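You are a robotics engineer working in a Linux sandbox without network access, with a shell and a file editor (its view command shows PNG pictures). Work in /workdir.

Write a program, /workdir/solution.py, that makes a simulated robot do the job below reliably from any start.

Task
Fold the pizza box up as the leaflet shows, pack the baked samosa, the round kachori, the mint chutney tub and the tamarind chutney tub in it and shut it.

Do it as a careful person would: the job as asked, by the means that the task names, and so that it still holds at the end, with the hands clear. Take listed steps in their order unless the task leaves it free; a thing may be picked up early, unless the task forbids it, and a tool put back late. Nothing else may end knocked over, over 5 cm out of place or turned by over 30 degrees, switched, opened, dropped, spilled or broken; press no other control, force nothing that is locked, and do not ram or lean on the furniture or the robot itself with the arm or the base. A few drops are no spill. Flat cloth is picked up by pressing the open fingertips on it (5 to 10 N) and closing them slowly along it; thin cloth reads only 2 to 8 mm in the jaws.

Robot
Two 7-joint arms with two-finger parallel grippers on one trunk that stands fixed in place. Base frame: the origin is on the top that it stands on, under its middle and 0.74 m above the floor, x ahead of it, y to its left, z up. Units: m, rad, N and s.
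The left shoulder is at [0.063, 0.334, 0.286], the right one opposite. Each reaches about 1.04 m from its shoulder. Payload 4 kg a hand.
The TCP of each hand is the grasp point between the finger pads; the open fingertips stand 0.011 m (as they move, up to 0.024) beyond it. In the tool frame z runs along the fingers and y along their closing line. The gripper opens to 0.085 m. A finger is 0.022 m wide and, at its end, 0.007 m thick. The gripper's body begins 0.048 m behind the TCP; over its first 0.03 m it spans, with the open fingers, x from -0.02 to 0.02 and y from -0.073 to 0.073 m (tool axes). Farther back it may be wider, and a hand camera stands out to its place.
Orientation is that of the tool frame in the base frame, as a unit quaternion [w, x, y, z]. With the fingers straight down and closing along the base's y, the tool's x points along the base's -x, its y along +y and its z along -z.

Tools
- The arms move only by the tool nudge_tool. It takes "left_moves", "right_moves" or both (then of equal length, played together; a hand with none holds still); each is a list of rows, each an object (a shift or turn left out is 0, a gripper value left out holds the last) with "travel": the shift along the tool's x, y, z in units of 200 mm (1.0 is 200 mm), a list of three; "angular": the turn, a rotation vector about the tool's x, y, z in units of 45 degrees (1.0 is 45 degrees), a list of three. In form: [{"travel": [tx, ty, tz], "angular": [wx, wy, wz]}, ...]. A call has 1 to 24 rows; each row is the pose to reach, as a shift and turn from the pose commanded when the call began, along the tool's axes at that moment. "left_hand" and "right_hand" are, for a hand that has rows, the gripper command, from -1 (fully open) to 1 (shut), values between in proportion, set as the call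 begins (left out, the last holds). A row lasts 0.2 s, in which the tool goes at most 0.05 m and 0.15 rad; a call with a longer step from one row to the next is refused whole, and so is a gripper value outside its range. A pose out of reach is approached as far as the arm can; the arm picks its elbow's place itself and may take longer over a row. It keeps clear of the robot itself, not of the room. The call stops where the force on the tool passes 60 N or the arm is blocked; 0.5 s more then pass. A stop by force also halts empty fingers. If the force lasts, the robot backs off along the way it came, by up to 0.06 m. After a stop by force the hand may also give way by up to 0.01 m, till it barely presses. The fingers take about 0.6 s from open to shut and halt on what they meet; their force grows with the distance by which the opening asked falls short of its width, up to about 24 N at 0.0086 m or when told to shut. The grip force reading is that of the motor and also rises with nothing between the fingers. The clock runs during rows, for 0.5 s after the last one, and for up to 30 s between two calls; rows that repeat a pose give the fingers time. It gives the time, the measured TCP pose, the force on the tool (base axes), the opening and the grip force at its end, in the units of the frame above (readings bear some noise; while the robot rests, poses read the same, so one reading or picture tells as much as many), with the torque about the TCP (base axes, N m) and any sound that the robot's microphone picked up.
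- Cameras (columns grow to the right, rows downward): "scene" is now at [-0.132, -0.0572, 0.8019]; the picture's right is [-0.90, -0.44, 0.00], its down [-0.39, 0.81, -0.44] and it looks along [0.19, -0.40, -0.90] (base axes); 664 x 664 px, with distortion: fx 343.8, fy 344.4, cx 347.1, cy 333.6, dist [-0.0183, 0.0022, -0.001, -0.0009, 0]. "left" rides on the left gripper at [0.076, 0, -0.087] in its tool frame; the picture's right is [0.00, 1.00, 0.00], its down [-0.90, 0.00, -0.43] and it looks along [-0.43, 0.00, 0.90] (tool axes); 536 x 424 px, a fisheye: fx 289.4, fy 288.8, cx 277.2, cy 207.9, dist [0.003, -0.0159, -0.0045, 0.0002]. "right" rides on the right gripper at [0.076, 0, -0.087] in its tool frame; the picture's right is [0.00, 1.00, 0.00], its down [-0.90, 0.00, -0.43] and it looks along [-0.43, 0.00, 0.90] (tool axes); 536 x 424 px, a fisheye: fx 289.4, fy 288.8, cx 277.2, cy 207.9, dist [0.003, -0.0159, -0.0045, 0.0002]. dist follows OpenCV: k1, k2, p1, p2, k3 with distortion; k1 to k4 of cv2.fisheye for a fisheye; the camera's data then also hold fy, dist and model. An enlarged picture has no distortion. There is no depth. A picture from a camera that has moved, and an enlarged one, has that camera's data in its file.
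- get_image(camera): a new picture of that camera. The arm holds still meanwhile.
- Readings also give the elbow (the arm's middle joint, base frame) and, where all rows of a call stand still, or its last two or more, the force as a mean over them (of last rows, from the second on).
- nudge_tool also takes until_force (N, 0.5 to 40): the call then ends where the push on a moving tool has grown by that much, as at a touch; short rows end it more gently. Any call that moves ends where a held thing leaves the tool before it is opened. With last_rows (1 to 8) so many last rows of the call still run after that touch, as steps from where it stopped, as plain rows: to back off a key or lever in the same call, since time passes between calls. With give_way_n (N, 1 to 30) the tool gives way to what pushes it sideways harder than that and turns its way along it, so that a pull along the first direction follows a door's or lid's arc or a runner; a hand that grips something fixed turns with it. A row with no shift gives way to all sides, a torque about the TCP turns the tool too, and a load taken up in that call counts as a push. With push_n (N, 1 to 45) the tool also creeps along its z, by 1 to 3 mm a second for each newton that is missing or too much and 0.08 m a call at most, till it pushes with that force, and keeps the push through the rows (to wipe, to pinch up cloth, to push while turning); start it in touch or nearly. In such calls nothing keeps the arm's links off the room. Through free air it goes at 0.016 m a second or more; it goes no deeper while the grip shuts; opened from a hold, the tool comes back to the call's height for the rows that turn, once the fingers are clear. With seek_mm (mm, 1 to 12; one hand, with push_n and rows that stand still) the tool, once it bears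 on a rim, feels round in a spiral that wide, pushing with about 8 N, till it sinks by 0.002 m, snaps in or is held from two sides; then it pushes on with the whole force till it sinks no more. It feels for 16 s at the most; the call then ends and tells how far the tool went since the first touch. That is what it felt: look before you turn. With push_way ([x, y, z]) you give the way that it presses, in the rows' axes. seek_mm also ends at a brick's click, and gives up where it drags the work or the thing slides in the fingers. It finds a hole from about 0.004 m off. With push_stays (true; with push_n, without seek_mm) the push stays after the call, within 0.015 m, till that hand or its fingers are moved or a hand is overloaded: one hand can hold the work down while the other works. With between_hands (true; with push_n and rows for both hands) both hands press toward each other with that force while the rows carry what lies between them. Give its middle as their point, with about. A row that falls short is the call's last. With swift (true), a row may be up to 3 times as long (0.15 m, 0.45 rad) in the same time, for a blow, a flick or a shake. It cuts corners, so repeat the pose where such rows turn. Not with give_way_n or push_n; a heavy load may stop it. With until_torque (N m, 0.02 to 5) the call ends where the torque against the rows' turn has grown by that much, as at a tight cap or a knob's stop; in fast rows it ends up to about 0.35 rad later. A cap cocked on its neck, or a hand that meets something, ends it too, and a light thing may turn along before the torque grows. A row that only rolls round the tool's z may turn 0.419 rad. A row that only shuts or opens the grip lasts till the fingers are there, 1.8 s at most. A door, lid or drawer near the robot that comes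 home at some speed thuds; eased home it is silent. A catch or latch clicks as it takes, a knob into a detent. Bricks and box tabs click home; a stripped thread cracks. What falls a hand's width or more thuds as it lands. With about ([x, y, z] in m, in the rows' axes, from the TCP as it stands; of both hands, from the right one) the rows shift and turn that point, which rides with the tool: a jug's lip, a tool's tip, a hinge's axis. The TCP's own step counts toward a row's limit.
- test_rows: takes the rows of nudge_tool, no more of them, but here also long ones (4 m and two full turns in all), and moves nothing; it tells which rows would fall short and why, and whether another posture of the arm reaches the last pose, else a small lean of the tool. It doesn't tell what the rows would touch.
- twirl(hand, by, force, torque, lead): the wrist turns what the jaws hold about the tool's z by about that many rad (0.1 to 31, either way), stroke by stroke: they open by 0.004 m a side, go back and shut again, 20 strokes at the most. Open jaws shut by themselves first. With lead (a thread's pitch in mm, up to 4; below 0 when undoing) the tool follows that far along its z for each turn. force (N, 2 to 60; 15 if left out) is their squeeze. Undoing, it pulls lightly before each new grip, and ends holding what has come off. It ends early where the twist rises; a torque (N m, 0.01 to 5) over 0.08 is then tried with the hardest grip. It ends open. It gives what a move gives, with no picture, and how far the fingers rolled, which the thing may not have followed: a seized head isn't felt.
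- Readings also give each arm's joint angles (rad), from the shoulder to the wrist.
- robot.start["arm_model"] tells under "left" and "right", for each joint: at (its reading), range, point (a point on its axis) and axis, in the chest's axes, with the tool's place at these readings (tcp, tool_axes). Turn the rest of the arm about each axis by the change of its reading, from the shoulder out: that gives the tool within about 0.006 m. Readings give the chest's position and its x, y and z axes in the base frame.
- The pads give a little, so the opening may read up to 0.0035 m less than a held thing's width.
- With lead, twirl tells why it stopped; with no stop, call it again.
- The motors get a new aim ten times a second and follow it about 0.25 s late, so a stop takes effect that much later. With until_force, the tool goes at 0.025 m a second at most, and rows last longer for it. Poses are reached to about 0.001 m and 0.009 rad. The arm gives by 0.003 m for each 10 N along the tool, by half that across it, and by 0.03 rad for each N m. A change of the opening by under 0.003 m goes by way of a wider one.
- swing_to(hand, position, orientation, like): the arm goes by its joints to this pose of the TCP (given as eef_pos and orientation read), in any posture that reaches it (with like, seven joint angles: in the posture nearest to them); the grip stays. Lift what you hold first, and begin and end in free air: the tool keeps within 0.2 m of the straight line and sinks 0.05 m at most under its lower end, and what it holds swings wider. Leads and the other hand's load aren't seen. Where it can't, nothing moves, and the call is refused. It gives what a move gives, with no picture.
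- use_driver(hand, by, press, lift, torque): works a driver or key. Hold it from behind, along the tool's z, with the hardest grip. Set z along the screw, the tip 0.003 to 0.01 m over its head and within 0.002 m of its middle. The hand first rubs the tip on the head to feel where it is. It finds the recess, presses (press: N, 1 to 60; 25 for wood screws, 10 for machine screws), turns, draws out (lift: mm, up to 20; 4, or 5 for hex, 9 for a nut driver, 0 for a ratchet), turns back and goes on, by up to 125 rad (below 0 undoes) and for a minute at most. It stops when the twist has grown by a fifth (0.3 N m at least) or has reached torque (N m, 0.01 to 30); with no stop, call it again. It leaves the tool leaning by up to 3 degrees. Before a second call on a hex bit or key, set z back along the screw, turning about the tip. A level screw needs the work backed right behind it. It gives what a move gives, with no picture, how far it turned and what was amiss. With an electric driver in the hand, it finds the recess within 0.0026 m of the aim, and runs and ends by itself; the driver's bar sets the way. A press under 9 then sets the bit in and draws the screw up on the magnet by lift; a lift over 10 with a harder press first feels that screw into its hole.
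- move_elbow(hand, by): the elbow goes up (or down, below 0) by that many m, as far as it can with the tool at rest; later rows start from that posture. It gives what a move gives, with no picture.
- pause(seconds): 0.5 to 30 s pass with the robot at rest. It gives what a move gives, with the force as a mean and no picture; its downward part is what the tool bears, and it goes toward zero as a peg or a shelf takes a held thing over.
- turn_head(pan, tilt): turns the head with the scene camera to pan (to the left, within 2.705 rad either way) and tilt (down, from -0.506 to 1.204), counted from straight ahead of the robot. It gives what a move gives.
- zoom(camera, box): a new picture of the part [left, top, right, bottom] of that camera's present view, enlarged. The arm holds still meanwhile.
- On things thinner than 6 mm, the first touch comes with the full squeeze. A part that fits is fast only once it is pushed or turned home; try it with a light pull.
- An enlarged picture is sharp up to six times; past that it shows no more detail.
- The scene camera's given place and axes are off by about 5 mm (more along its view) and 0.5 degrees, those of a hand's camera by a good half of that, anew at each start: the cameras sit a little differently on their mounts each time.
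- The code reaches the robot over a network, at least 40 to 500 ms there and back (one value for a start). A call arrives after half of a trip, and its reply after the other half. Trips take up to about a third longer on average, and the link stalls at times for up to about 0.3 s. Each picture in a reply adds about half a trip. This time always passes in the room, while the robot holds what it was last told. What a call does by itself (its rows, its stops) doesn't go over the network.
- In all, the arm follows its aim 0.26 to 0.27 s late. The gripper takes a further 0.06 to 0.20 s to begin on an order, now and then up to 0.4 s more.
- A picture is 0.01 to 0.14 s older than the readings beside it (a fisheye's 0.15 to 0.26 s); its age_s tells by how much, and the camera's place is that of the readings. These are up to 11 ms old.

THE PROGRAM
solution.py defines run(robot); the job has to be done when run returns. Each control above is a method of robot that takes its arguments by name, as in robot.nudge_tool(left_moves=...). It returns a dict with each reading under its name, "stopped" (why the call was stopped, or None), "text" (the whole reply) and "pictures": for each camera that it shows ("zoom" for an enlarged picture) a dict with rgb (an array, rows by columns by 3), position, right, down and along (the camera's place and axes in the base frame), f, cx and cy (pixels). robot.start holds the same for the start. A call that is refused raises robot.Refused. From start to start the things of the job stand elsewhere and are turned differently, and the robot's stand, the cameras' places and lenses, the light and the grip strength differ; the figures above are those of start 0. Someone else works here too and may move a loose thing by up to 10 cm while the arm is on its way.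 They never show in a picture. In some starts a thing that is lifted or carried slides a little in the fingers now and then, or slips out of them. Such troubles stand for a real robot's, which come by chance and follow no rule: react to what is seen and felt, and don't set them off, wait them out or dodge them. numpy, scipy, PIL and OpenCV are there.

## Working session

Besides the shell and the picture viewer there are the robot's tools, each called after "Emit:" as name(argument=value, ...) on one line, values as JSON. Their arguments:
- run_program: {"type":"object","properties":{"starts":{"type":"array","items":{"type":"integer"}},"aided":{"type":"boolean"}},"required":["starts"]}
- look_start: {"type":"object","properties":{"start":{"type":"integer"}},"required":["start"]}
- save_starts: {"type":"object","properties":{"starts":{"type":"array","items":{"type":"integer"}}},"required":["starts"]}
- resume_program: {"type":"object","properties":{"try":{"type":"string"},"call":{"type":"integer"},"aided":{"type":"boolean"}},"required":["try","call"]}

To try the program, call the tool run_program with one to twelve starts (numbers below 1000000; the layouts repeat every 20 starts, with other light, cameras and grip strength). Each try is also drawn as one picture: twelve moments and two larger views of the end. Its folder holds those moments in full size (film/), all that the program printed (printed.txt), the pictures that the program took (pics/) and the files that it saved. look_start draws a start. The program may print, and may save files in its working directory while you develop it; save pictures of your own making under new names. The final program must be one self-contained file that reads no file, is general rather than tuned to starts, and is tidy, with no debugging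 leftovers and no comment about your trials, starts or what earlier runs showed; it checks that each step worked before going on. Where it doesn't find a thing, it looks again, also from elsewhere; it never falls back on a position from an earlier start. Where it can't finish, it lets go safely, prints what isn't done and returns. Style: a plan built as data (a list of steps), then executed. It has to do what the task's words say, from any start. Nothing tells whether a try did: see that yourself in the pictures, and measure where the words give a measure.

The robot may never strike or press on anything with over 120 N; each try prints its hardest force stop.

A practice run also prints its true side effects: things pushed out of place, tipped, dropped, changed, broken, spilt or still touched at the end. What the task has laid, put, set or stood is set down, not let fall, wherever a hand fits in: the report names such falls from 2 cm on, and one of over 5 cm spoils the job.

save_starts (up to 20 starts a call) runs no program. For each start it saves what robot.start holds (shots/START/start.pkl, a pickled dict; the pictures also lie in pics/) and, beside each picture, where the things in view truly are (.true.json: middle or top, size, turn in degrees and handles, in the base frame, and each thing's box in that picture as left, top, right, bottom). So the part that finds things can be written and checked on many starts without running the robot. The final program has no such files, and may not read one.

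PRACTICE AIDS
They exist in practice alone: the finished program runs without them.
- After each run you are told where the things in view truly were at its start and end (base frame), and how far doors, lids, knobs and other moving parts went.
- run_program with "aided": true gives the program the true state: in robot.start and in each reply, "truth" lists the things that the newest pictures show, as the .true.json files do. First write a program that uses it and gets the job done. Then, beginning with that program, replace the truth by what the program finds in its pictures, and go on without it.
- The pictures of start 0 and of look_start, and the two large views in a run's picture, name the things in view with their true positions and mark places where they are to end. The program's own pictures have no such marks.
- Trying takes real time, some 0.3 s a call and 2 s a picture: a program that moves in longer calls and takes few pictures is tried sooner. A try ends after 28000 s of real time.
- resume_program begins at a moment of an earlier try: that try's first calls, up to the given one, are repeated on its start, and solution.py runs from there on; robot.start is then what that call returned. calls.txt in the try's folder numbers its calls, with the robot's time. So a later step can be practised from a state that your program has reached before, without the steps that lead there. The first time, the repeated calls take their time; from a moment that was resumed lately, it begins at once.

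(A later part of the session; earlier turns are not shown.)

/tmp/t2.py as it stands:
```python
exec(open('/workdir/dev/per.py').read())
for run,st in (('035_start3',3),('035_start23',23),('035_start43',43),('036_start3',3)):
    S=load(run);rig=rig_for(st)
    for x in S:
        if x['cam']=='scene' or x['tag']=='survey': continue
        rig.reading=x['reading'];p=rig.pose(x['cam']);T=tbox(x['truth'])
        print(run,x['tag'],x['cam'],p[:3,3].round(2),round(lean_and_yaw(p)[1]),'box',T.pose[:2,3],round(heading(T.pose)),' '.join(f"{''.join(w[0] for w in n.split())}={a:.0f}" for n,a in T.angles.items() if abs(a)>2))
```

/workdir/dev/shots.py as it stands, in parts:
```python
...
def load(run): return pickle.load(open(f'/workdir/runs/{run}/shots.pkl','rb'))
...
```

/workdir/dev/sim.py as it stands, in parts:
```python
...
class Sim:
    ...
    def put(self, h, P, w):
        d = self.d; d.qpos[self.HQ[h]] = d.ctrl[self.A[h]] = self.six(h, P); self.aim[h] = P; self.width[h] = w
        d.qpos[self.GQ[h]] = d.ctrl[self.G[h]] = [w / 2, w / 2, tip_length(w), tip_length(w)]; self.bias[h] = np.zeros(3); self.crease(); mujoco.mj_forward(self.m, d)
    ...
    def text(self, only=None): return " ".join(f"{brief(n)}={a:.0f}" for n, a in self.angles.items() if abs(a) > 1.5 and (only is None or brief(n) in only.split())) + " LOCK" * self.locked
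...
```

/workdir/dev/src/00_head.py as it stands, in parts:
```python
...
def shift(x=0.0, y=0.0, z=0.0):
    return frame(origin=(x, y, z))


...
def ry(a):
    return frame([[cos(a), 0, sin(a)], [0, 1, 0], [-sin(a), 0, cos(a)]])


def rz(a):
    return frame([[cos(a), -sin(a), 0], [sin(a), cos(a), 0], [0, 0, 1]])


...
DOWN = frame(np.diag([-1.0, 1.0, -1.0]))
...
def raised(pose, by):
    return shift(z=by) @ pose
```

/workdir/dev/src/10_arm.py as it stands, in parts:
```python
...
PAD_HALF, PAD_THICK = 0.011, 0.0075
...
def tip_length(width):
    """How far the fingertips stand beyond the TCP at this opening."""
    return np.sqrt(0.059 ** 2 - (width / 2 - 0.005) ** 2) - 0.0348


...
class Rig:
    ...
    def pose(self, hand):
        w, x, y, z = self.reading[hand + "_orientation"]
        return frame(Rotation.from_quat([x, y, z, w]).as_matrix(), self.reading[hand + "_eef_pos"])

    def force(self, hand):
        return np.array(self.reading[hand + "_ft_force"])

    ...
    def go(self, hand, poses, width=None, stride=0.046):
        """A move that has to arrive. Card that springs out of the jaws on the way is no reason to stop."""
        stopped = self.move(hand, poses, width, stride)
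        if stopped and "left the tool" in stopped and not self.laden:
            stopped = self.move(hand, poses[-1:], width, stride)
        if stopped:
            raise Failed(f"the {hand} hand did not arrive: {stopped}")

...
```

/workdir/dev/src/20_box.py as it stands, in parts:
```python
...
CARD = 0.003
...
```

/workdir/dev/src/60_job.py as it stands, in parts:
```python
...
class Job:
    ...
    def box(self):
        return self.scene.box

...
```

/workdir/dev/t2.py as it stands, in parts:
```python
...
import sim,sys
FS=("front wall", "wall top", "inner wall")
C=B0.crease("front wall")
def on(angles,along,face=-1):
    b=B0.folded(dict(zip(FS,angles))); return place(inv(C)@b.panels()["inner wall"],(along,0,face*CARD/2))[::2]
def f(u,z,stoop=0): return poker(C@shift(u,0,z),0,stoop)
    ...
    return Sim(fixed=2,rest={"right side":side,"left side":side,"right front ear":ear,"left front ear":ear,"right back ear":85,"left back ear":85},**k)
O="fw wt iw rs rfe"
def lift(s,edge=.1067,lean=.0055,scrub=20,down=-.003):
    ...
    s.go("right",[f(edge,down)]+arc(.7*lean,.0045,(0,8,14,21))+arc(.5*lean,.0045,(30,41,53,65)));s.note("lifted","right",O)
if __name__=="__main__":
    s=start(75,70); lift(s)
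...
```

```bash
cd /workdir; cat dev/e12.py; cut -c1-190 runs/036_start3/printed.txt | grep -v "^ *$" | head -120
```

```text
import pickle
SHOTS = []


def snap(job, tag, cam):
    r = job.rig.robot.get_image(camera=cam)
    absorb(r)
    SHOTS.append(dict(tag=tag, cam=cam, pic=r["pictures"][cam], truth=dict(TRUTH), seen=[t["name"] for t in r.get("truth") or []],
                      reading={k: v for k, v in job.rig.reading.items() if k not in ("pictures", "truth", "arm_model")}, width=dict(job.rig.width)))


def run(robot):
    job = Job(robot)
    rig = job.rig
    def look(tag):
        mid = place(job.box.pose, (0, 0.06, 0))
        h = job.look_down(mid, heading(job.box.pose), 0.27 if job.box.angles["back wall"] < 20 else 0.33)
        snap(job, tag, h)
        if job.box.pose[2, 2] > 0.99: job.scene.box = true_box()
    def do(f, *a):
        for i in range(2):
            try: return do1(f, *a)
            except Failed as e:
                print("FAILED", e)
                for h in HANDS:
                    if h != job.holder:
                        rig.aim[h] = rig.pose(h); rig.move(h, [raised(rig.aim[h], 0.06)])
                job.let_go(); job.note("retry", "left"); job.scene.box = true_box()
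        raise Failed("twice")
    def do1(f, *a):
        print("--", f.__name__, *[x for x in a if isinstance(x, str)])
        f(*a)
        job.let_go()
        job.scene.box = true_box()
        look(f.__name__ + " " + "".join(x for x in a if isinstance(x, str)))
    try:
        look("flat")
        do(job.drag, shift(0.40 if "Fake" not in str(robot) else 0.34, -0.245) @ rz(heading(job.box.pose)))
        for n in ("right side", "left side"):
            do(job.fold_side, n)
        do(job.carry_box, shift(0.344, -0.237))
        for n in ("right back ear", "left back ear", "left front ear", "right front ear"):
            do(job.fold_ear, n)
        do(job.roll_front)
        do(job.carry_box, shift(0.344, -0.32))
        do(job.raise_lid)
        for n, most in (("right wing", 168), ("left wing", 168), ("flap", 110)):
            do(job.fold_on_lid, n, most); job.note("unrocked")
        for n, x, y in (("baked samosa", -1, 1), ("round kachori", 1, -1), ("mint chutney tub", 1, 1), ("tamarind chutney tub", -1, -1)):
            try: do(job.move_item, n, job.box.pose @ shift(0.035 * x, 0.035 * y, CARD) @ rz(45 * x * y))
            except Failed as e: print("FAILED", e)
        do(job.shut)
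    except Failed as e:
        print("FAILED", e)
    finally:
        pickle.dump(SHOTS, open("shots.pkl", "wb"))
    job.let_go()
    job.note("end", "right")
-- drag
27s pressed:  | off [ 0. -0.] 0.0 tilt 0 F [-0.9  1.7  8.2] H -1.1 w 0.0 
30s dragged:  | off [101.4306 -16.9659] 8.0 tilt 0 F [-1.9  1.5  7.7] H -0.3 w 0.0 
32s off:  | off [-54.3568   3.2161] 8.0 tilt 0 F [-0.5  0.   0.6] H -0.5 w 0.0 
-- fold_side right side
  test_rows says no
  team ('right', (0, 0, 0, 1)) holder [-0.033 -0.007  0.009] [-0.53  0.33  0.78] cpu 3.0
58s caught: rs=6 | off [-0.0698 -0.9976] -0.0 tilt 0 F [15.5  0.6 -0.4] H 40.4 w 0.0002 0.0501 0.0128 -0.0045 
61s scrubbed: rs=12 | off [-0.0698 -0.9976] -0.0 tilt 0 F [0.5 0.4 0. ] H 41.7 w 0.0002 
64s lifted: rs=68 | off [-0.0698 -0.9976] -0.0 tilt 0 F [ 4.1  0.9 -1. ] H 40.1 w 0.0002 
74s pressed: rs=160 rfe=-76 rbe=-76 | off [-1.0673 -0.9278] -0.0 tilt 0 F [10.4 -1.8 10.1] H 40.9 w 0.0002 
78s released: rs=94 rfe=-42 rbe=-42 | off [-1.0673 -0.9278] -0.0 tilt 0 F [ 0.8  0.1 -0.4] H 41.0 w 0.0002 
-- fold_side left side
  test_rows says no
  team ('right', (-0.03, 24, 0, 1)) holder [ 0.032 -0.006  0.007] [0.38 0.25 0.89] cpu 1.7
116s caught: rs=94 rfe=-42 rbe=-42 | off [ 2.8532 -2.2044] -0.0 tilt 0 F [-18.9   5.4   6. ] H 41.9 w 0.0002 0.0481 0.0074 -0.0045 
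120s scrubbed: rs=94 rfe=-42 rbe=-42 ls=8 | off [ 3.781  -3.2717] -0.0 tilt 0 F [-0.5  1.   8.9] H 39.5 w 0.0002 
122s lifted: rs=94 rfe=-42 rbe=-42 ls=61 | off [ 3.781  -3.2717] -0.0 tilt 0 F [-7.7  0.8  3.1] H 39.9 w 0.0002 
132s pressed: rs=94 rfe=-42 rbe=-42 ls=160 lfe=-76 lbe=-70 | off [ 4.7786 -3.3415] -0.0 tilt 0 F [-13.7   1.6  15.7] H 38.8 w 0.0002 
136s released: rs=94 rfe=-42 rbe=-42 ls=95 lfe=-43 lbe=-40 | off [ 4.7786 -3.3415] -0.0 tilt 0 F [0.2 0.3 0.1] H 41.2 w 0.0002 
-- carry_box
149s carried: rs=90 rfe=-42 rbe=-42 ls=94 lfe=-43 lbe=-39 | off [ 2. -1.] 0.0 tilt 0 F [-0.5  0.8 -1.1] H -0.8 w 0.04 
-- fold_ear right back ear
  team ('left', ((30, 0), 1)) holder [ 0.045 -0.05   0.005] [-0.14 -0.22  0.97] cpu 0.8
174s swept: rs=87 rfe=-42 rbe=158 ls=94 lfe=-43 lbe=-39 | off [0. 0.] 0.0 tilt 0 F [ 0.3 -0.7  0.7] H 40.2 w 0.0 
178s released: rs=87 rfe=-42 rbe=81 ls=94 lfe=-43 lbe=-39 | off [0. 0.] 0.0 tilt 0 F [-0.1 -0.5  0.1] H 39.2 w 0.0 
-- fold_ear left back ear
  test_rows says no
  team ('left', ((10, 0), 1)) holder [ 0.045 -0.049  0.005] [-0.14 -0.22  0.97] cpu 0.4
208s swept: rs=87 rfe=-42 rbe=81 ls=84 lfe=-43 lbe=161 | off [1. 0.] 0.0 tilt 0 F [ 0.6 -0.1  1.4] H 40.5 w 0.0 
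212s released: rs=87 rfe=-42 rbe=81 ls=84 lfe=-43 lbe=85 | off [1. 0.] 0.0 tilt 0 F [ 1.  -0.6  0.4] H 39.9 w 0.0 
-- fold_ear left front ear
  team ('right', ((30, 10), -1)) holder [-0.008  0.024  0.005] [0.2  0.15 0.97] cpu 1.3
242s swept: rs=87 rfe=-42 rbe=81 ls=85 lfe=159 lbe=85 | off [ 0. -1.] 0.0 tilt 0 F [-0.5  0.3 -0.3] H 40.0 w 0.0002 
246s released: rs=87 rfe=-42 rbe=81 ls=85 lfe=81 lbe=85 | off [ 0. -1.] 0.0 tilt 0 F [-0.3 -0.6  1. ] H 41.6 w 0.0002 
-- fold_ear right front ear
  team ('right', ((20, 0), 1)) holder [0.011 0.058 0.005] [-0.26  0.02  0.96] cpu 0.5
272s swept: rs=85 rfe=157 rbe=81 ls=85 lfe=81 lbe=85 | off [ 0. -1.] 0.0 tilt 0 F [-0.7  0.3  0.3] H 40.0 w 0.0002 
276s released: rs=84 rfe=81 rbe=81 ls=85 lfe=81 lbe=85 | off [ 0. -1.] 0.0 tilt 0 F [-0.1 -0.6  0.7] H 40.3 w 0.0002 
-- roll_front
  team ('right', (0, 0, 0, 1)) holder [0.04  0.04  0.009] [-0.01  0.62  0.78] cpu 0.4
297s caught: rs=84 rfe=81 rbe=81 ls=85 lfe=81 lbe=85 | off [ 1. -2.] 0.0 tilt 0 F [ -4.4 -17.3   4.4] H 37.3 w 0.0002 0.1083 0.0093 -0.002 
300s scrubbed: wt=6 iw=3 rs=84 rfe=81 rbe=81 ls=85 lfe=81 lbe=85 | off [ 1. -2.] 0.0 tilt 0 F [-0.4  0.   1.7] H 36.9 w 0.0002 
303s lifted: fw=54 wt=17 iw=11 rs=84 rfe=83 rbe=81 ls=84 lfe=83 lbe=85 | off [ 1. -2.] 0.0 tilt 0 F [ 0.2 -3.1 -0.3] H 36.8 w 0.0002 
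308s floor: fw=89 wt=96 iw=64 rs=90 rfe=90 rbe=81 ls=90 lfe=90 lbe=85 | off [ 2. -4.] 0.0 tilt 0 F [ 2.4 13.9  8.4] H 35.1 w 0.0002 
311s in: fw=89 wt=94 iw=67 rs=90 rfe=90 rbe=77 ls=90 lfe=90 lbe=85 | off [  2. -18.] 3.0 tilt 0 F [ 5.8 23.3 -1.8] H 27.8 w 0.0002 
312s back: fw=50 wt=53 iw=35 rs=90 rfe=87 rbe=76 ls=90 lfe=87 lbe=85 | off [  3. -17.] 3.0 tilt 0 F [ 0.1  0.3 -0.7] H 30.5 w 0.0002 
314s on top: fw=50 wt=53 iw=35 rs=90 rfe=87 rbe=76 ls=90 lfe=87 lbe=85 | off [  3. -16.] 3.0 tilt 0 F [-1.5 -0.4  0.6] H 31.5 w 0.0002 
320s pressed: fw=47 wt=53 iw=35 rs=90 rfe=87 rbe=76 ls=90 lfe=87 lbe=85 | off [  3. -15.] 3.0 tilt 0 F [-0.6  0.1  0.2] H 32.2 w 0.0002 [-0.0008 -0.092   0.0116] 
322s released: fw=47 wt=53 iw=35 rs=90 rfe=87 rbe=76 ls=90 lfe=87 lbe=85 | off [  3. -15.] 3.0 tilt 0 F [ 0.1  0.1 -0.7] H 31.7 w 0.0002 
-- carry_box
340s carried: fw=47 wt=53 iw=35 rs=90 rfe=87 rbe=76 ls=90 lfe=87 lbe=85 | off [-4. -3.] 0.0 tilt 0 F [ 0.4  0.6 -0.2] H -1.1 w 0.04 
-- raise_lid
  team ('left', (0.04, 12, 1, 35)) holder [ 0.045 -0.029  0.005] [-0.14 -0.22  0.97] cpu 0.6
366s caught: fw=47 wt=53 iw=35 rs=90 rfe=87 rbe=76 ls=90 lfe=87 lbe=85 | off [0. 0.] 0.0 tilt 0 F [ 1.  12.8 11.8] H 38.4 w 0.0 0.2257 0.0063 -0.0045 
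368s scrubbed: fw=47 wt=53 iw=35 l=32 f=6 rs=90 rfe=87 rbe=76 ls=90 lfe=87 lbe=85 | off [0. 0.] 0.0 tilt 0 F [-3.4  9.5  5.3] H 37.7 w 0.0 
371s off: fw=47 wt=53 iw=35 l=32 rs=90 rfe=87 rbe=76 ls=90 lfe=87 lbe=85 | off [0. 0.] 0.0 tilt 0 F [0.4 0.6 0.3] H 38.2 w 0.0 
374s lifting: fw=47 wt=53 iw=35 l=36 f=2 rs=85 rfe=83 rbe=79 ls=90 lfe=87 lbe=85 | off [0. 0.] 0.0 tilt 0 F [-0.7  0.3 -0.8] H 38.7 w 0.0 
377s up: fw=47 wt=53 iw=35 l=37 f=2 rs=84 rfe=81 rbe=88 ls=89 lfe=86 lbe=85 | off [0. 0.] 0.0 tilt 0 F [0.3 0.6 0.5] H 38.4 w 0.0 
381s released: fw=47 wt=53 iw=35 bw=27 l=37 rs=84 rfe=81 rbe=81 ls=89 lfe=86 lbe=85 | off [0. 0.] 0.0 tilt 0 F [0.3 0.6 0.1] H 37.4 w 0.0 
-- fold_on_lid right wing
resync right [ 0.002   0.004  -0.0032]
  team ('right', (-0.01, 0, 0, 1)) holder [-0.008  0.209  0.081] [-0.74 -0.37  0.56] cpu 0.5
398s rocked: fw=47 wt=53 iw=35 bw=20 l=6 rs=84 rfe=81 rbe=80 ls=89 lfe=86 lbe=85 | off [ 0.     -6.2473] 0.0 tilt 25 F [-0.2  0.   0. ] H 40.4 w 0.0002 
402s caught: fw=47 wt=53 iw=35 bw=20 l=6 rs=84 rfe=81 rbe=80 rw=4 ls=89 lfe=86 lbe=85 | off [ 0.     -6.2473] 0.0 tilt 25 F [16.1 -1.6 -0.8] H 41.6 w 0.0002 0.0406 0.0099 -0.0045 
406s scrubbed: fw=47 wt=53 iw=35 bw=20 l=5 rs=84 rfe=81 rbe=80 rw=12 ls=89 lfe=86 lbe=85 | off [ 0.     -6.2473] 0.0 tilt 25 F [ 0.   0.5 -0.6] H 40.3 w 0.0002 
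408s lifted: fw=47 wt=53 iw=35 bw=20 l=5 rs=84 rfe=81 rbe=80 rw=67 ls=89 lfe=86 lbe=85 | off [ 0.     -6.2473] 0.0 tilt 25 F [ 3.7 -2.  -2.1] H 41.7 w 0.0002 
417s crushed: fw=47 wt=53 iw=35 bw=20 l=5 rs=84 rfe=81 rbe=80 rw=172 ls=89 lfe=86 lbe=85 | off [ 0.     -6.2473] 0.0 tilt 25 F [-3.2 -1.2 14.4] H 40.6 w 0.0002 
420s released: fw=47 wt=53 iw=35 bw=20 l=5 rs=84 rfe=81 rbe=80 rw=101 ls=89 lfe=86 lbe=85 | off [ 0.     -6.2473] 0.0 tilt 25 F [-0.1  1.  -0.5] H 40.2 w 0.0002 
425s unrocked: fw=47 wt=53 iw=35 bw=19 l=9 rs=84 rfe=81 rbe=80 rw=101 ls=89 lfe=86 lbe=85 | off [0. 0.] 0.0 tilt 0 
-- fold_on_lid left wing
resync right [-0.0031 -0.0049  0.0029]
  team ('right', (0.01, 0, 0, 1)) holder [0.007 0.219 0.06 ] [ 0.73 -0.26  0.64] cpu 0.6
445s rocked: fw=47 wt=53 iw=35 bw=18 l=4 rs=84 rfe=81 rbe=80 rw=100 ls=89 lfe=86 lbe=85 | off [0.     0.4077] 0.0 tilt 23 F [-1.1 -0.2 -0.4] H 39.8 w 0.0002 
449s caught: fw=47 wt=53 iw=35 bw=18 l=4 rs=84 rfe=81 rbe=80 rw=100 ls=89 lfe=86 lbe=85 | off [0.     0.4077] 0.0 tilt 23 F [-22.4   4.2  10.2] H 39.8 w 0.0002 0.0431 0.01 -0.0039 
452s scrubbed: fw=47 wt=53 iw=35 bw=18 l=4 rs=84 rfe=81 rbe=80 rw=100 ls=89 lfe=86 lbe=85 lw=6 | off [3.     0.4077] 1.0 tilt 23 F [-0.6  0.   5.9] H 39.1 w 0.0002 
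454s lifted: fw=47 wt=53 iw=35 bw=18 l=4 rs=84 rfe=81 rbe=80 rw=100 ls=89 lfe=86 lbe=85 lw=63 | off [4.     0.4077] 1.0 tilt 23 F [-7.4  1.8  2.7] H 38.6 w 0.0002 
463s crushed: fw=47 wt=53 iw=35 bw=18 l=4 rs=84 rfe=81 rbe=80 rw=100 ls=89 lfe=86 lbe=85 lw=172 | off [4.     0.4077] 1.0 tilt 23 F [-4.2 -0.6 12.8] H 39.6 w 0.0002 
466s released: fw=47 wt=53 iw=35 bw=18 l=4 rs=84 rfe=81 rbe=80 rw=100 ls=89 lfe=86 lbe=85 lw=101 | off [4.     0.4077] 1.0 tilt 23 F [-0.2  0.  -0.2] H 38.7 w 0.0002 
475s unrocked: fw=47 wt=53 iw=35 bw=18 l=8 rs=84 rfe=81 rbe=80 rw=100 ls=89 lfe=86 lbe=85 lw=101 | off [0. 0.] -0.0 tilt 0 
-- fold_on_lid flap
  team ('left', (0.0, 0, 0, 1)) holder [-0.021  0.223  0.058] [ 0.63 -0.61  0.49] cpu 0.9
498s rocked: fw=47 wt=53 iw=35 bw=18 l=4 rs=84 rfe=81 rbe=80 rw=100 ls=89 lfe=86 lbe=85 lw=101 | off [-0.8602  1.5596] 0.0 tilt 22 F [-0.  -0.9  0. ] H 38.9 w 0.0 
502s caught: fw=47 wt=53 iw=35 bw=18 l=4 rs=84 rfe=81 rbe=80 rw=100 ls=89 lfe=86 lbe=85 lw=101 | off [-0.8602  1.5596] 0.0 tilt 22 F [-1.  18.2 11.1] H 39.1 w 0.0 0.0437 0.01 -0.002 
505s scrubbed: fw=47 wt=53 iw=35 bw=18 l=4 f=5 rs=84 rfe=81 rbe=80 rw=100 ls=89 lfe=86 lbe=85 lw=101 | off [-0.8602  1.5596] 0.0 tilt 22 F [0.8 0.5 0.2] H 39.0 w 0.0 
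507s lifted: fw=47 wt=53 iw=35 bw=18 l=4 f=69 rs=84 rfe=81 rbe=80 rw=100 ls=89 lfe=86 lbe=85 lw=101 | off [-0.8602  1.5596] 0.0 tilt 22 F [0.6 3.9 1.6] H 39.3 w 0.0 
509s crushed: fw=47 wt=53 iw=35 bw=18 l=4 f=110 rs=84 rfe=81 rbe=80 rw=100 ls=89 lfe=86 lbe=85 lw=101 | off [-0.8602  1.5596] 0.0 tilt 22 F [-1.5  2.5  1.8] H 38.2 w 0.0 
511s released: fw=47 wt=53 iw=35 bw=18 l=4 f=54 rs=84 rfe=81 rbe=80 rw=100 ls=89 lfe=86 lbe=85 lw=101 | off [-0.8602  1.5596] 0.0 tilt 22 F [ 0.3 -0.9 -0.4] H 38.8 w 0.0 
520s unrocked: fw=47 wt=53 iw=35 bw=18 l=7 f=54 rs=84 rfe=81 rbe=80 rw=100 ls=89 lfe=86 lbe=85 lw=101 | off [0. 0.] 0.0 tilt 0 
-- move_item baked samosa
531s lifted: fw=47 wt=53 iw=35 bw=18 l=7 f=54 rs=84 rfe=81 rbe=80 rw=100 ls=89 lfe=86 lbe=85 lw=101 | off [0. 0.] 0.0 tilt 0 F [-0.4 -0.2  0. ] H -0.6 w 0.0507 0.0513 
536s down: fw=47 wt=53 iw=34 bw=18 l=7 f=54 rs=84 rfe=81 rbe=80 rw=100 ls=89 lfe=86 lbe=85 lw=101 | off [0. 0.] 0.0 tilt 0 F [ 0.5 -1.1 16.1] H -0.7 w 0.0514 
540s placed: fw=47 wt=53 iw=34 bw=18 l=7 f=54 rs=84 rfe=81 rbe=80 rw=100 ls=89 lfe=86 lbe=85 lw=101 | off [0. 0.] 0.0 tilt 0 F [ 0.5  0.4 -0.3] H 1.2 w 0.0658 [-0.035  0.031  0.016] 
-- move_item round kachori
resync left [-0.0001  0.0036 -0.006 ]
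resync right [0.0054 0.0005 0.0029]
559s lifted: fw=47 wt=53 iw=34 bw=18 l=7 f=54 rs=84 rfe=81 rbe=80 rw=100 ls=89 lfe=86 lbe=85 lw=101 | off [0. 0.] 0.0 tilt 0 F [-0.5 -0.2 -1.1] H -0.2 w 0.0519 0.0519 
565s down: fw=47 wt=53 iw=34 bw=18 l=7 f=54 rs=84 rfe=81 rbe=80 rw=100 ls=89 lfe=86 lbe=85 lw=101 | off [0. 0.] 0.0 tilt 0 F [ 0.  -0.1 -0.4] H 0.6 w 0.0519 
567s placed: fw=47 wt=53 iw=34 bw=18 l=7 f=54 rs=84 rfe=81 rbe=80 rw=100 ls=89 lfe=86 lbe=85 lw=101 | off [0. 0.] 0.0 tilt 0 F [ 0.5  0.1 -0.4] H 0.3 w 0.0664 [ 0.033 -0.035  0.017] 
resync right [-0.0018 -0.0014 -0.0045]
-- move_item mint chutney tub
resync left [ 0.0008 -0.0026  0.0048]
586s lifted: fw=47 wt=53 iw=34 bw=18 l=7 f=54 rs=84 rfe=81 rbe=80 rw=100 ls=89 lfe=86 lbe=85 lw=101 | off [0. 0.] 0.0 tilt 0 F [-0.6  0.4 -0.1] H -0.2 w 0.0477 0.0477 
resync right [-0.0008  0.0011  0.006 ]
595s down: fw=47 wt=53 iw=34 bw=18 l=7 f=54 rs=84 rfe=81 rbe=80 rw=100 ls=89 lfe=86 lbe=85 lw=101 | off [0. 0.] 0.0 tilt 0 F [-1.4 -1.2 16.6] H 0.6 w 0.0477 
598s placed: fw=47 wt=53 iw=34 bw=18 l=7 f=54 rs=84 rfe=81 rbe=80 rw=100 ls=89 lfe=86 lbe=85 lw=101 | off [0. 0.] 0.0 tilt 0 F [ 1.  -0.5  0.5] H -0.3 w 0.0617 [0.036 0.036 0.019] 
-- move_item tamarind chutney tub
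608s lifted: fw=47 wt=53 iw=34 bw=18 l=7 f=54 rs=84 rfe=81 rbe=80 rw=100 ls=89 lfe=86 lbe=85 lw=101 | off [0. 0.] 0.0 tilt 0 F [ 0.6 -0.2  0. ] H 0.5 w 0.0476 0.0476 
no way to the box
-- shut
  shut left (0, 0, 1) (0, -20, 1)
626s upright: fw=6 wt=76 iw=47 bw=16 l=7 f=54 rs=89 rfe=81 rbe=80 rw=100 ls=89 lfe=81 lbe=85 lw=101 | off [ 2. 36.] -1.0 tilt 0 F [-0.3 -0.8  2.6] H 0.5 w 0.0 
630s down: fw=19 wt=53 iw=35 bw=17 l=7 f=54 rs=89 rfe=81 rbe=80 rw=100 ls=89 lfe=81 lbe=85 lw=101 | off [ 2. 36.] -1.0 tilt 0 F [-0.6  1.1  0.8] H -0.8 w 0.0 
632s tucked: fw=33 wt=69 iw=42 bw=17 l=7 f=54 rs=88 rfe=82 rbe=80 rw=100 ls=88 lfe=82 lbe=85 lw=101 | off [ 1. 36.] -1.0 tilt 0 F [-0.2 -1.1 -0.3] H -0.4 w 0.0 
634s 166: fw=30 wt=66 iw=42 bw=17 l=7 f=54 rs=88 rfe=81 rbe=80 rw=100 ls=88 lfe=81 lbe=85 lw=101 | off [ 1. 36.] -1.0 tilt 0 F [ 0.5  0.5 -0.5] H 0.9 w 0.0 
636s 171: fw=30 wt=63 iw=40 bw=17 l=7 f=54 rs=88 rfe=81 rbe=80 rw=100 ls=88 lfe=81 lbe=85 lw=101 | off [ 1. 36.] -1.0 tilt 0 F [ 0.   0.  -0.4] H 0.7 w 0.0 
638s 176: fw=30 wt=60 iw=38 bw=17 l=7 f=54 rs=88 rfe=81 rbe=80 rw=100 ls=88 lfe=81 lbe=85 lw=101 | off [ 1. 36.] -1.0 tilt 0 F [ 0.  -0.3 -1.2] H 0.8 w 0.0 
648s pressed: fw=30 wt=53 iw=35 bw=17 l=7 f=54 rs=88 rfe=81 rbe=80 rw=100 ls=88 lfe=81 lbe=85 lw=101 | off [ 1. 36.] -1.0 tilt 0 F [-0.1 -0.3 -0.1] H -1.1 w 0.0 
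650s shut: fw=30 wt=53 iw=35 bw=17 l=7 f=54 rs=88 rfe=81 rbe=80 rw=100 ls=88 lfe=81 lbe=85 lw=101 | off [ 1. 36.] -1.0 tilt 0 F [ 0.2  0.2 -0.7] H -0.1 w 0.0 
resync left [ 0.0048 -0.0011 -0.0055]
```

```bash
cd /workdir; awk '$1>283 && $1<330' runs/036_start3/log.txt | sed 's/ q \[[^]]*\]//' | cut -c1-170; echo; cut -c1-200 runs/034_start23/printed.txt | tail -32
```

```text
284.1 rt3.0 nudge l n12  tip [ -0.9  60.5 246.2] F [ 0.1 -0.8  0.1] O [ 0.1 -0.5 -0.3] w 0.0 
288.4 rt4.5 nudge l n16  tip [38.4 41.7 85.7] F [ 0.2 -0.2  0.2] O [ 0.7 -0.1  1.2] w 0.0 
290.4 rt2.4 nudge l n7  tip [39.8 39.9  9. ] F [-3.5  3.9 19.7] O [-0.5  0.2 -0.2] w 0.0 
291.4 rt1.7 nudge l n2  tip [39.8 39.8  9. ] F [-3.2  6.3 36.7] O [0.2 0.8 0.6] w 0.0 
293.4 rt3.2 nudge r n7  tip [  -0.5 -223.2   82.8] F [-0.4  0.6  0.1] O [-3.1  5.5 36.9] w 0.0002 
295.4 rt3.3 nudge r n7  tip [  -1.5 -222.6   -0.2] F [-1.4 -0.7  6. ] O [-2.9  5.8 36.9] w 0.0002 
297.0 rt2.9 nudge r n5  tip [   0.1 -216.3    0.1] F [ -4.4 -17.3   4.4] O [-3.4  5.5 37.3] w 0.0002 
300.3 rt7.0 nudge r n13  tip [  -2.4 -219.8    0.1] F [-0.4  0.   1.7] O [-2.3  5.9 36.9] w 0.0002 
302.8 rt4.1 nudge r n9  tip [  -3.2 -148.4   91.5] F [ 0.2 -3.1 -0.3] O [-3.   5.2 36.8] w 0.0002 
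306.3 rt5.3 nudge r n14  tip [ -2.3 -37.4  37.7] F [ 0.4 -0.2  2. ] O [-3.2  5.9 37.7] w 0.0002 
308.1 rt4.0 nudge r n6  tip [ -0.4 -64.3   8.8] F [ 2.4 13.9  8.4] O [-2.   2.6 35.1] w 0.0002 
310.6 rt3.9 nudge r n9  tip [ -2.6 -82.9  23.7] F [ 4.6 23.6 -1.8] O [ -1.  -14.7  27.8] w 0.0002 
312.5 rt3.4 nudge r n6  tip [ -5.4 -51.   75.7] F [ 0.1  0.3 -0.7] O [ -2.4 -11.3  30.5] w 0.0002 
314.4 rt2.8 nudge r n6  tip [ -7.5 -74.7  51.2] F [-1.5 -0.4  0.6] O [ -3.1 -10.   31.5] w 0.0002 
315.4 rt1.4 nudge r n2  tip [ -7.9 -75.6  41.8] F [ 0.8  0.3 -0.2] O [ -3.  -10.9  31. ] w 0.0002 
316.4 rt1.5 nudge r n2  tip [ -7.5 -75.7  32.2] F [-0.4  0.1  0.1] O [-2.8 -9.8 31.4] w 0.0002 
317.4 rt2.3 nudge r n2  tip [ -7.9 -76.3  21.8] F [ 0.6  0.2 -0.5] O [-2.5 -9.1 32.1] w 0.0002 
318.4 rt1.5 nudge r n2  tip [ -7.9 -75.7  11.3] F [ 0.2  0.7 -0.6] O [-2.9 -7.7 30.3] w 0.0002 
320.0 rt1.8 pause r n0  tip [ -7.7 -75.7  11.6] F [-0.6  0.1  0.2] O [-2.9 -8.4 32.2] w 0.0002 
321.5 rt2.2 nudge r n4  tip [ -6.1 -76.1 122.2] F [ 0.1  0.1 -0.7] O [-3.  -8.4 31.7] w 0.0002 
323.2 rt2.7 nudge l n5  tip [40.6 54.2 86.7] F [-0.5 -0.1  0. ] O [ 0.4 -0.5  0.2] w 0.0 
326.9 rt3.5 nudge r n12  tip [  15.7 -296.3  295.6] F [-0.3 -0.5  1.2] O [ 0.5  0.1 -0.5] w 0.0002 

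220s floor: fw=89 wt=96 iw=64 rs=90 rfe=92 rbe=82 ls=90 lfe=90 lbe=82 | off [ 0. -1.] 0.0 tilt 0 F [ 0.2 18.1  8.4] H 43.4 w 0.0 
222s -26 13: fw=89 wt=84 iw=81 rs=90 rfe=92 rbe=82 ls=90 lfe=90 lbe=82 | off [ 0. -6.] -1.0 tilt 0 F [ 0.9 17.   0.6] H 39.4 w 0.0 
223s -20 17: fw=89 wt=73 iw=100 rs=90 rfe=92 rbe=82 ls=90 lfe=90 lbe=81 | off [ 0. -7.] -1.0 tilt 0 F [ 0.6 16.5 -2.6] H 39.5 w 0.0 
224s -14 20: fw=90 wt=70 iw=110 rs=90 rfe=92 rbe=82 ls=90 lfe=90 lbe=81 | off [-1. -7.] -1.0 tilt 0 F [ 1.1 18.5 -4. ] H 40.2 w 0.0 
225s -8 22: fw=90 wt=70 iw=110 rs=90 rfe=92 rbe=82 ls=90 lfe=90 lbe=81 | off [ -1. -10.] -1.0 tilt 0 F [ 1.4 23.6 -8.2] H 37.4 w 0.0 
227s -2 23: fw=90 wt=70 iw=110 rs=90 rfe=92 rbe=82 ls=90 lfe=90 lbe=81 | off [ -2. -15.] -1.0 tilt 0 F [ 0.1 28.7 -9.7] H 34.5 w 0.0 
228s 4 23: fw=90 wt=70 iw=110 rs=90 rfe=92 rbe=82 ls=90 lfe=90 lbe=81 | off [ -2. -20.] -1.0 tilt 0 F [ 1.4 29.2 -8.5] H 36.1 w 0.0 
230s back: fw=90 wt=75 iw=104 rs=90 rfe=92 rbe=82 ls=90 lfe=90 lbe=81 | off [ -2. -16.] -1.0 tilt 0 F [-0.1 -0.2 -0.4] H 39.6 w 0.0 
231s released: fw=90 wt=75 iw=104 rs=90 rfe=92 rbe=82 ls=90 lfe=90 lbe=81 | off [ -2. -16.] -1.0 tilt 0 F [ 0.3  0.1 -0.2] H 38.2 w 0.0 
233s free: fw=90 wt=75 iw=104 rs=90 rfe=92 rbe=82 ls=90 lfe=90 lbe=81 | off [-3. -6.] -1.0 tilt 0 F [-0.4  0.4  0.1] H -0.5 w 0.0 
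-- carry_box
244s carried: fw=90 wt=75 iw=104 rs=90 rfe=92 rbe=82 ls=90 lfe=90 lbe=81 | off [-4.  0.] 0.0 tilt 0 F [ 0.  -0.2 -0.7] H -0.2 w 0.04 
-- raise_lid
  team ('left', (0.04, 0, 0, 1)) holder [ 0.    -0.029  0.005] [-0.01 -0.26  0.97] cpu 1.0
266s caught: fw=90 wt=76 iw=103 rs=90 rfe=92 rbe=82 ls=90 lfe=90 lbe=81 | off [0. 0.] 0.0 tilt 0 F [ 2.3 12.   6.2] H 42.2 w 0.0003 0.2765 0.0053 -0.0025 
268s lifting: fw=90 wt=76 iw=103 l=8 rs=90 rfe=92 rbe=82 ls=90 lfe=90 lbe=81 | off [ 0. -1.] 0.0 tilt 0 F [ 0.2  0.7 -0.6] H 42.9 w 0.0003 
270s up: fw=90 wt=76 iw=103 l=8 rs=90 rfe=92 rbe=82 ls=90 lfe=90 lbe=81 | off [ 0. -1.] 0.0 tilt 0 F [-0.1 -0.7  0. ] H 42.5 w 0.0003 
273s released: fw=90 wt=76 iw=103 l=8 rs=90 rfe=92 rbe=82 ls=90 lfe=90 lbe=81 | off [ 0. -1.] 0.0 tilt 0 F [ 0.2 -1.7  0.5] H 41.9 w 0.0003 
275s unrocked: fw=90 wt=76 iw=103 l=8 rs=90 rfe=92 rbe=82 ls=90 lfe=90 lbe=81 | off [0. 0.] 0.0 tilt 0 F [-0.3 -0.6  0.5] H 0.3 w 0.0003 
  team ('left', (-0.01, 0, 0, 1)) holder [-0.008  0.226  0.027] [-0.64  0.27  0.72] cpu 3.3
293s rocked: fw=90 wt=76 iw=103 bw=-3 l=4 rs=90 rfe=92 rbe=82 ls=90 lfe=90 lbe=81 | off [0.     0.3507] 0.0 tilt 0 F [ 0.3 -0.7 -0.6] H 42.5 w 0.0003 
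297s caught: fw=90 wt=76 iw=103 bw=-3 l=4 rs=90 rfe=92 rbe=82 rw=2 ls=90 lfe=90 lbe=81 | off [0.     0.3507] 0.0 tilt 0 F [15.1 -2.6 -0.6] H 42.6 w 0.0003 0.041 0.0126 -0.0045 
299s scrubbed: fw=90 wt=76 iw=103 bw=-3 l=3 rs=90 rfe=92 rbe=82 rw=10 ls=90 lfe=90 lbe=81 | off [0.     0.3507] 0.0 tilt 0 F [ 0.7  0.5 -0.5] H 42.3 w 0.0003 
302s lifted: fw=90 wt=76 iw=103 bw=-3 l=3 rs=90 rfe=92 rbe=82 rw=64 ls=90 lfe=90 lbe=81 | off [0.     0.3507] 0.0 tilt 0 F [ 4.5 -1.1 -1.2] H 42.6 w 0.0003 
311s crushed: fw=90 wt=76 iw=103 bw=-3 l=3 rs=90 rfe=92 rbe=82 rw=172 ls=90 lfe=90 lbe=81 | off [0.     0.3507] 0.0 tilt 1 F [-1.7  3.4 12.8] H 42.3 w 0.0003 
314s released: fw=90 wt=76 iw=103 bw=-3 l=3 rs=90 rfe=92 rbe=82 rw=101 ls=90 lfe=90 lbe=81 | off [0.     0.3507] 0.0 tilt 1 F [0.3 0.  0.4] H 41.4 w 0.0003 
318s unrocked: fw=90 wt=76 iw=103 bw=-2 l=6 rs=90 rfe=92 rbe=82 rw=101 ls=90 lfe=90 lbe=81 | off [0.     0.3507] 0.0 tilt 1 F [0.1 0.3 0. ] H 0.2 w 0.0003 
  team ('left', (0.01, 0, 0, 1)) holder [-0.007  0.231  0.017] [ 0.73 -0.05  0.68] cpu 1.0
338s rocked: fw=90 wt=76 iw=103 bw=-3 l=2 rs=90 rfe=92 rbe=82 rw=101 ls=90 lfe=90 lbe=81 | off [ 0.     -0.0601] 0.0 tilt 1 F [0.7 0.1 0.1] H 41.4 w 0.0003 
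341s caught: fw=90 wt=76 iw=103 bw=-3 l=2 rs=90 rfe=92 rbe=82 rw=101 ls=90 lfe=90 lbe=81 | off [ 0.     -0.0601] 0.0 tilt 1 F [-18.8   1.5   8.9] H 41.8 w 0.0003 0.0435 0.0104 -0.0045 
FAILED the left hand did not arrive: stopped in row 9 (left hand): the force on the tool passed its limit at 60 N (the readings are from after the stop); the commanded pose is now the measured one
349s end: fw=90 wt=76 iw=103 bw=-2 l=5 rs=90 rfe=92 rbe=82 rw=101 ls=90 lfe=90 lbe=81 lw=5 | off [ 2.     -1.0601] 0.0 tilt 1 F [0.1 0.5 0.1] H 0.1 w 0.0 
```

```bash
cd /workdir/dev; cat > t19.py <<'EOF'
# braced roll with a free box
from t2 import *
import sys
from multiprocessing import Pool
def holder(x,y,az=0,tilt=20): return shift(x,y,CARD)@rz(az)@ry(tilt)@DOWN@shift(PAD_HALF,0,-tip_length(0))
def trial(a):
    name,seed=a; T=PATHS[name]
    r=np.random.default_rng(seed); off=r.normal(0,.0012,2); mu=r.uniform(.55,.75)
    rest={"right side":85,"left side":85,"right front ear":81,"left front ear":81,"right back ear":85,"left back ear":85}
    retry=name.startswith("re")
    if retry: rest.update({"front wall":47,"wall top":53,"inner wall":35})
    s=Sim(rest=rest,mu=mu,pad_mu=r.uniform(.55,.75),err=.0007,seed=seed,now={} if retry else {"front wall":54,"wall top":14,"inner wall":10})
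    for i in (0,1): a_=s.A["left"][i]; s.m.actuator_gainprm[a_,0]=1150; s.m.actuator_biasprm[a_,1]=-1150
    H=holder(0,.05,-90,35); s.put("left",raised(H,.001),0)
    s.put("right",f(.05,.1) if retry else f(*on((53,14,10),.04)),0)
    s.go("left",[raised(H,-.02)],stride=.01)
    P=lambda p,c=0:f((p[0])/1000+off[0]+c,p[1]/1000+off[1])
    s.go("right",[P(p) for p in (HR if retry else H0)],stride=.02)
    a0=s.text("fw wt iw")
    s.go("right",[P(p) for p in T[:2]],stride=.012)
    y0=s.pose("left")[1,3]
    s.go("left",[shift(y=BR/1150)@s.aim["left"]],stride=.006)
    y0=s.pose("left")[1,3]; Fm=0
    for p in T[2:]:
        s.go("right",[P(p,y0-s.pose("left")[1,3])],stride=.005); Fm=max(Fm,s.force("right")[1])
        if s.locked: break
    return "%d F%2.0f y%3.0f %s"%(s.locked,s.fmax if 0 else Fm,s.box().pose[1,3]*1000,"" if s.locked else a0+">"+s.text("fw wt iw"))
H0=[(12,90),(-20,92),(-38,82),(-44,64),(-50,46),(-68,36),(-56,18)]
HR=[(25,62),(13,65),(0,68),(-20,66),(-35,58),(-44,48),(-50,36),(-56,18)]
BR=float(sys.argv[1])
PATHS=dict(old=[(-47,9),(-42,5),(-35,5),(-26,13),(-20,17),(-14,20),(-9,22)],
  low=[(-47,9),(-42,5),(-30,4),(-21,9),(-15,13),(-9,17),(-4,21),(0,24)],
  lower=[(-47,9),(-42,5),(-26,3),(-19,8),(-12,12),(-6,16),(-1,20),(3,24)],
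  re=[(-47,9),(-42,5),(-30,4),(-21,9),(-15,13),(-9,17),(-4,21),(0,24)])
if __name__=="__main__":
  with Pool(2) as p:
    for n in PATHS: print(n," | ".join(p.map(trial,[(n,k) for k in range(10)])))
EOF
time python3 t19.py 12; python3 t19.py 0
```

```text
old 1 F32 y  3  | 1 F37 y -3  | 1 F32 y  4  | 1 F38 y -1  | 1 F32 y  2  | 1 F41 y -4  | 1 F39 y -2  | 1 F36 y -6  | 1 F36 y -1  | 1 F35 y -3 
low 1 F38 y -1  | 1 F38 y -2  | 1 F38 y -1  | 1 F45 y -6  | 1 F32 y -4  | 1 F36 y -1  | 1 F42 y -9  | 1 F39 y -4  | 1 F37 y  2  | 1 F41 y -9 
lower 1 F39 y -5  | 1 F42 y -4  | 1 F41 y -5  | 1 F49 y-10  | 1 F37 y  2  | 1 F39 y -5  | 1 F42 y-13  | 1 F41 y -7  | 1 F40 y -2  | 1 F39 y -4 
re 1 F20 y -0  | 1 F26 y -3  | 1 F27 y -2  | 1 F28 y -4  | 1 F25 y -3  | 1 F25 y -2  | 1 F19 y -0  | 1 F27 y -3  | 1 F24 y -2  | 1 F23 y -2 
old 1 F35 y-13  | 1 F36 y-12  | 1 F31 y -4  | 1 F39 y-15  | 1 F34 y -6  | 1 F41 y-12  | 1 F37 y-11  | 1 F37 y-15  | 1 F35 y-10  | 1 F35 y-12 
low 1 F38 y-10  | 1 F42 y-18  | 1 F38 y-10  | 1 F44 y-14  | 1 F37 y-12  | 1 F43 y-19  | 1 F42 y-18  | 1 F39 y-23  | 1 F41 y-15  | 1 F41 y-18 
lower 1 F39 y-14  | 1 F39 y-13  | 1 F41 y-13  | 1 F35 y-18  | 1 F31 y-16  | 1 F45 y-13  | 1 F43 y-23  | 1 F40 y-14  | 1 F39 y-10  | 1 F40 y-13 
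re 1 F22 y -9  | 1 F23 y-10  | 1 F22 y -7  | 1 F28 y-12  | 1 F23 y -9  | 1 F22 y -8  | 1 F22 y -7  | 1 F23 y -8  | 1 F20 y -8  | 1 F19 y -8 
real	0m50.786s
user	1m23.468s
sys	0m0.210s
```

```bash
cd /workdir; python3 - <<'EOF'
import json
d=json.load(open('shots/3/pics/'+sorted(f for f in __import__('os').listdir('shots/3/pics') if f.endswith('true.json'))[-1]))
for t in d['things']:
    if 'pizza' in t['name'] or 'box' in t['name']: print(t)
EOF
awk '$0 ~ /./' runs/036_start3/calls.txt | sed -n '1,3p;165,200p' | cut -c1-150; cat dev/truescene.py
```

```text
{'name': 'pizza box', 'centre': [0.246, -0.214, 0.002], 'size': [0.183, 0.193, 0.003], 'yaw': -4.0, 'tilt': 0, 'foot_top_z': [0.0, 0.003], 'box': [375, 281, 443, 338]}
{'name': 'pizza box inside', 'top': [0.246, -0.212, 0.003], 'size': [0.156, 0.156], 'yaw': -4.0}
{'name': 'pizza box right lid wing', 'centre': [0.369, 0.021, 0.002], 'handles': [[0.385, 0.032, 0.002]], 'moves': 'turns', 'axis': [-0.07, -1.0, 0.0], 'pivot': [0.349, 0.019, 0.002], 'now': 0.0, 'shut_open': [90.0, 0.0], 'box': [303, 273, 357, 285]}
{'name': 'pizza box right back ear', 'centre': [0.371, -0.1, 0.002], 'handles': [[0.368, -0.078, 0.002]], 'moves': 'turns', 'axis': [1.0, -0.07, 0.0], 'pivot': [0.37, -0.129, 0.002], 'now': 0.0, 'shut_open': [90.0, 0.0], 'box': [357, 269, 376, 282]}
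{'name': 'pizza box lid', 'centre': [0.262, 0.025, 0.002], 'moves': 'turns', 'axis': [1.0, -0.07, 0.0], 'pivot': [0.256, -0.066, 0.002], 'now': 0.0, 'shut_open': [90.0, 0.0], 'box': [299, 284, 360, 338]}
{'name': 'pizza box back wall', 'centre': [0.254, -0.092, 0.002], 'moves': 'turns', 'axis': [1.0, -0.07, 0.0], 'pivot': [0.252, -0.117, 0.002], 'now': -0.0, 'shut_open': [90.0, 0.0], 'box': [357, 282, 377, 338]}
{'name': 'pizza box lid flap', 'centre': [0.27, 0.137, 0.002], 'handles': [[0.271, 0.151, 0.002]], 'moves': 'turns', 'axis': [1.0, -0.07, 0.0], 'pivot': [0.268, 0.116, 0.002], 'now': 0.0, 'shut_open': [90.0, 0.0], 'box': [285, 287, 300, 336]}
{'name': 'pizza box right side', 'centre': [0.363, -0.222, 0.002], 'moves': 'turns', 'axis': [-0.07, -1.0, 0.0], 'pivot': [0.337, -0.22, 0.002], 'now': 0.0, 'shut_open': [90.0, 0.0], 'box': [375, 267, 434, 283]}
{'name': 'pizza box left lid wing', 'centre': [0.156, 0.036, 0.002], 'handles': [[0.141, 0.049, 0.002]], 'moves': 'turns', 'axis': [0.07, 1.0, 0.0], 'pivot': [0.175, 0.031, 0.002], 'now': 0.0, 'shut_open': [90.0, 0.0], 'box': [301, 336, 358, 352]}
{'name': 'pizza box left back ear', 'centre': [0.137, -0.084, 0.002], 'handles': [[0.149, -0.063, 0.002]], 'moves': 'turns', 'axis': [1.0, -0.07, 0.0], 'pivot': [0.135, -0.112, 0.002], 'now': 0.0, 'shut_open': [90.0, 0.0], 'box': [359, 338, 380, 354]}
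1 0.1 s get_image
2 0.1 s get_image
3 0.3 s get_image
165 321.5 s get_image
166 323.2 s nudge_tool
167 326.9 s nudge_tool
168 330.8 s nudge_tool
169 330.8 s get_image
170 334.0 s nudge_tool
171 335.1 s nudge_tool
172 336.3 s nudge_tool
173 337.7 s nudge_tool
174 338.9 s nudge_tool
175 339.8 s nudge_tool
176 339.9 s get_image
177 344.9 s nudge_tool
178 350.1 s nudge_tool
179 350.1 s get_image
180 353.6 s nudge_tool
181 355.6 s nudge_tool
182 356.4 s nudge_tool
183 356.5 s test_rows
184 362.6 s nudge_tool
185 364.6 s nudge_tool
186 366.0 s nudge_tool
187 366.1 s get_image
188 367.9 s nudge_tool
189 368.0 s get_image
190 370.6 s nudge_tool
191 370.6 s get_image
192 374.0 s nudge_tool
193 374.1 s get_image
194 376.9 s nudge_tool
195 377.0 s get_image
196 380.9 s nudge_tool
197 381.0 s get_image
198 382.6 s nudge_tool
199 385.7 s nudge_tool
200 385.8 s get_image


class Scene:
    def __init__(self, rig):
        absorb(rig.robot.start)
        for cam in ("scene", "left", "right"):
            if len(TRUTH) < 99: absorb(rig.robot.get_image(camera=cam))
        self.box = true_box()
        pts = [t["centre"] for n, t in TRUTH.items() if not n.startswith("pizza box") and "centre" in t and t["size"][0] < 0.1]
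        self.pts = np.array(pts + [(9, 9, 9)])

    def distance(self, points, skip=()):
        return norm(points[..., None, :] - self.pts, axis=-1).min(-1) - 0.033
```

```bash
cd /workdir; cat dev/t15.py; grep -n " 28[0-9]\.[0-9] s" runs/036_start3/calls.txt; grep -E "samosa|kachori|tub" -A0 shots/3/pics/*scene*.true.json | head -0; python3 - <<'EOF'
import json,glob
seen={}
for f in glob.glob('/workdir/shots/3/pics/*.true.json'):
    for t in json.load(open(f))['things']:
        if 'pizza' not in t['name']: seen[t['name']]=t
for t in seen.values(): print({k:v for k,v in t.items() if k!='box'})
EOF
```

```text
from t13 import *
def on_lid(T,r):
    bw=min(90,T,50+(T-50)*.68); P=B0.folded({"back wall":bw,"lid":T-bw}).panels()["lid"]
    return place(P,(r,0,-CARD/2))
def back(p,stoop=0): return shift(*p)@rx(stoop)@shift(0,PAD_HALF,0)@rz(-90)@DOWN@shift(z=-tip_length(0))
def front(y,z,stoop=0): return shift(0,y,z)@rx(stoop)@shift(0,-PAD_HALF,0)@rz(90)@DOWN@shift(z=-tip_length(0))
def run(seed,show=False,sb=0,sa=0,over=.002,R=.085,Tt=160,m=(.06,.2),stop=False):
    r=np.random.default_rng(seed); ob=shift(0,*r.normal(0,.0015,2)); oa=shift(0,*r.normal(0,.0015,2))
    s=start(bw=r.uniform(46,56),fl=r.uniform(52,72),wing=r.uniform(90,100),mass=r.uniform(*m),mu=r.uniform(.5,.7),pad_mu=r.uniform(.55,.75),err=.001,seed=seed,My=r.uniform(.17,.23))
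    n_=(lambda t,h="left": N(s,t,h)) if show else (lambda *t:0)
    P=[ob@back(on_lid(T,.1826)-(0,0,.018),sb) for T in (28,38,48,58,68,78,88)]+[ob@back(on_lid(T,x),sb) for T,x in ((98,.16),(108,.148),(118,.135))]
    s.put("left",P[0],0)
    if stop: s.put("right",oa@front(-.1,.03,max(sa,12)),0)
    for p in (P[1:4],P[4:7],P[7:]): s.go("left",p,stride=.025,after=.1); n_("up")
    y0=s.body("floor")[1,3]*1000
    s.put("right",oa@front(-.135,.085+.022*sin(sa),sa),0)
    s.go("left",[ob@back(on_lid(T,x),sb) for T,x in ((128,.122),(138,.11),(148,.098),(Tt,R))],stride=.02); n_("down")
    hinge=lambda T:.095+.1826*cos(T)
    A=lambda y: oa@front(y,.059+.022*sin(sa),sa)
    s.go("right",[raised(A(-.112),.018),raised(A(-.098),.006),A(hinge(Tt)+over)],stride=.012); n_("tuck","right"); y1=s.body("floor")[1,3]*1000
    for T,o in ((165,over),(169,over),(173,over*.7),(176,over*.4)):
        s.both({"left":[ob@back(on_lid(T,R),sb)],"right":[A(hinge(T)+o)]},stride=.006,after=.1); n_(T,"right")
    s.both({"left":[ob@back(on_lid(178,R),sb)],"right":[A(-.115)]},stride=.01); n_("out")
    s.go("left",[ob@back(on_lid(180,R)-(0,0,.005+.022*abs(sin(sb))*0),sb)]); n_("pressed")
    s.go("left",[raised(s.aim["left"],.06)],after=1); n_("end")
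    if show: s.save(centre=(0,.04,.12),span=.42,cols=6,size=270)
    A=s.angles; return "%3.0f/%2.0f f%2.0f y%3.0f,%3.0f"%(A["back wall"]+A["lid"],A["flap"],s.fmax,y0,y1)
if __name__=="__main__":
    run(0,True)
    for k in (dict(),dict(stop=True),dict(stop=True,R=.06),dict(stop=True,sa=12,sb=-12)): print(k,*[run(i,**k)+" |" for i in range(8)])
134:134 281.1 s nudge_tool
135:135 284.1 s nudge_tool
136:136 284.2 s get_image
137:137 288.4 s nudge_tool
{'name': 'baked samosa', 'centre': [0.037, 0.167, 0.013], 'size': [0.058, 0.055, 0.026], 'yaw': -169.0, 'tilt': 0, 'foot_top_z': [0.0, 0.026]}
{'name': 'round kachori', 'centre': [0.287, 0.276, 0.014], 'size': [0.056, 0.053, 0.027], 'yaw': 102.0, 'tilt': 0, 'foot_top_z': [0.0, 0.027]}
{'name': 'mint chutney tub', 'centre': [0.167, 0.204, 0.016], 'size': [0.048, 0.048, 0.032], 'yaw': -11.0, 'tilt': 0, 'foot_top_z': [0.0, 0.032]}
{'name': 'tamarind chutney tub', 'centre': [0.356, 0.193, 0.016], 'size': [0.048, 0.048, 0.032], 'yaw': -114.0, 'tilt': 0, 'foot_top_z': [0.0, 0.032]}
{'name': 'pink cone lid', 'centre': [0.295, 0.425, 0.01], 'size': [0.052, 0.052, 0.019], 'yaw': 90.0, 'tilt': 0, 'foot_top_z': [0.0, 0.019]}
{'name': 'brown cone lid', 'centre': [0.295, 0.515, 0.01], 'size': [0.052, 0.052, 0.019], 'yaw': 90.0, 'tilt': 0, 'foot_top_z': [0.0, 0.019]}
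```

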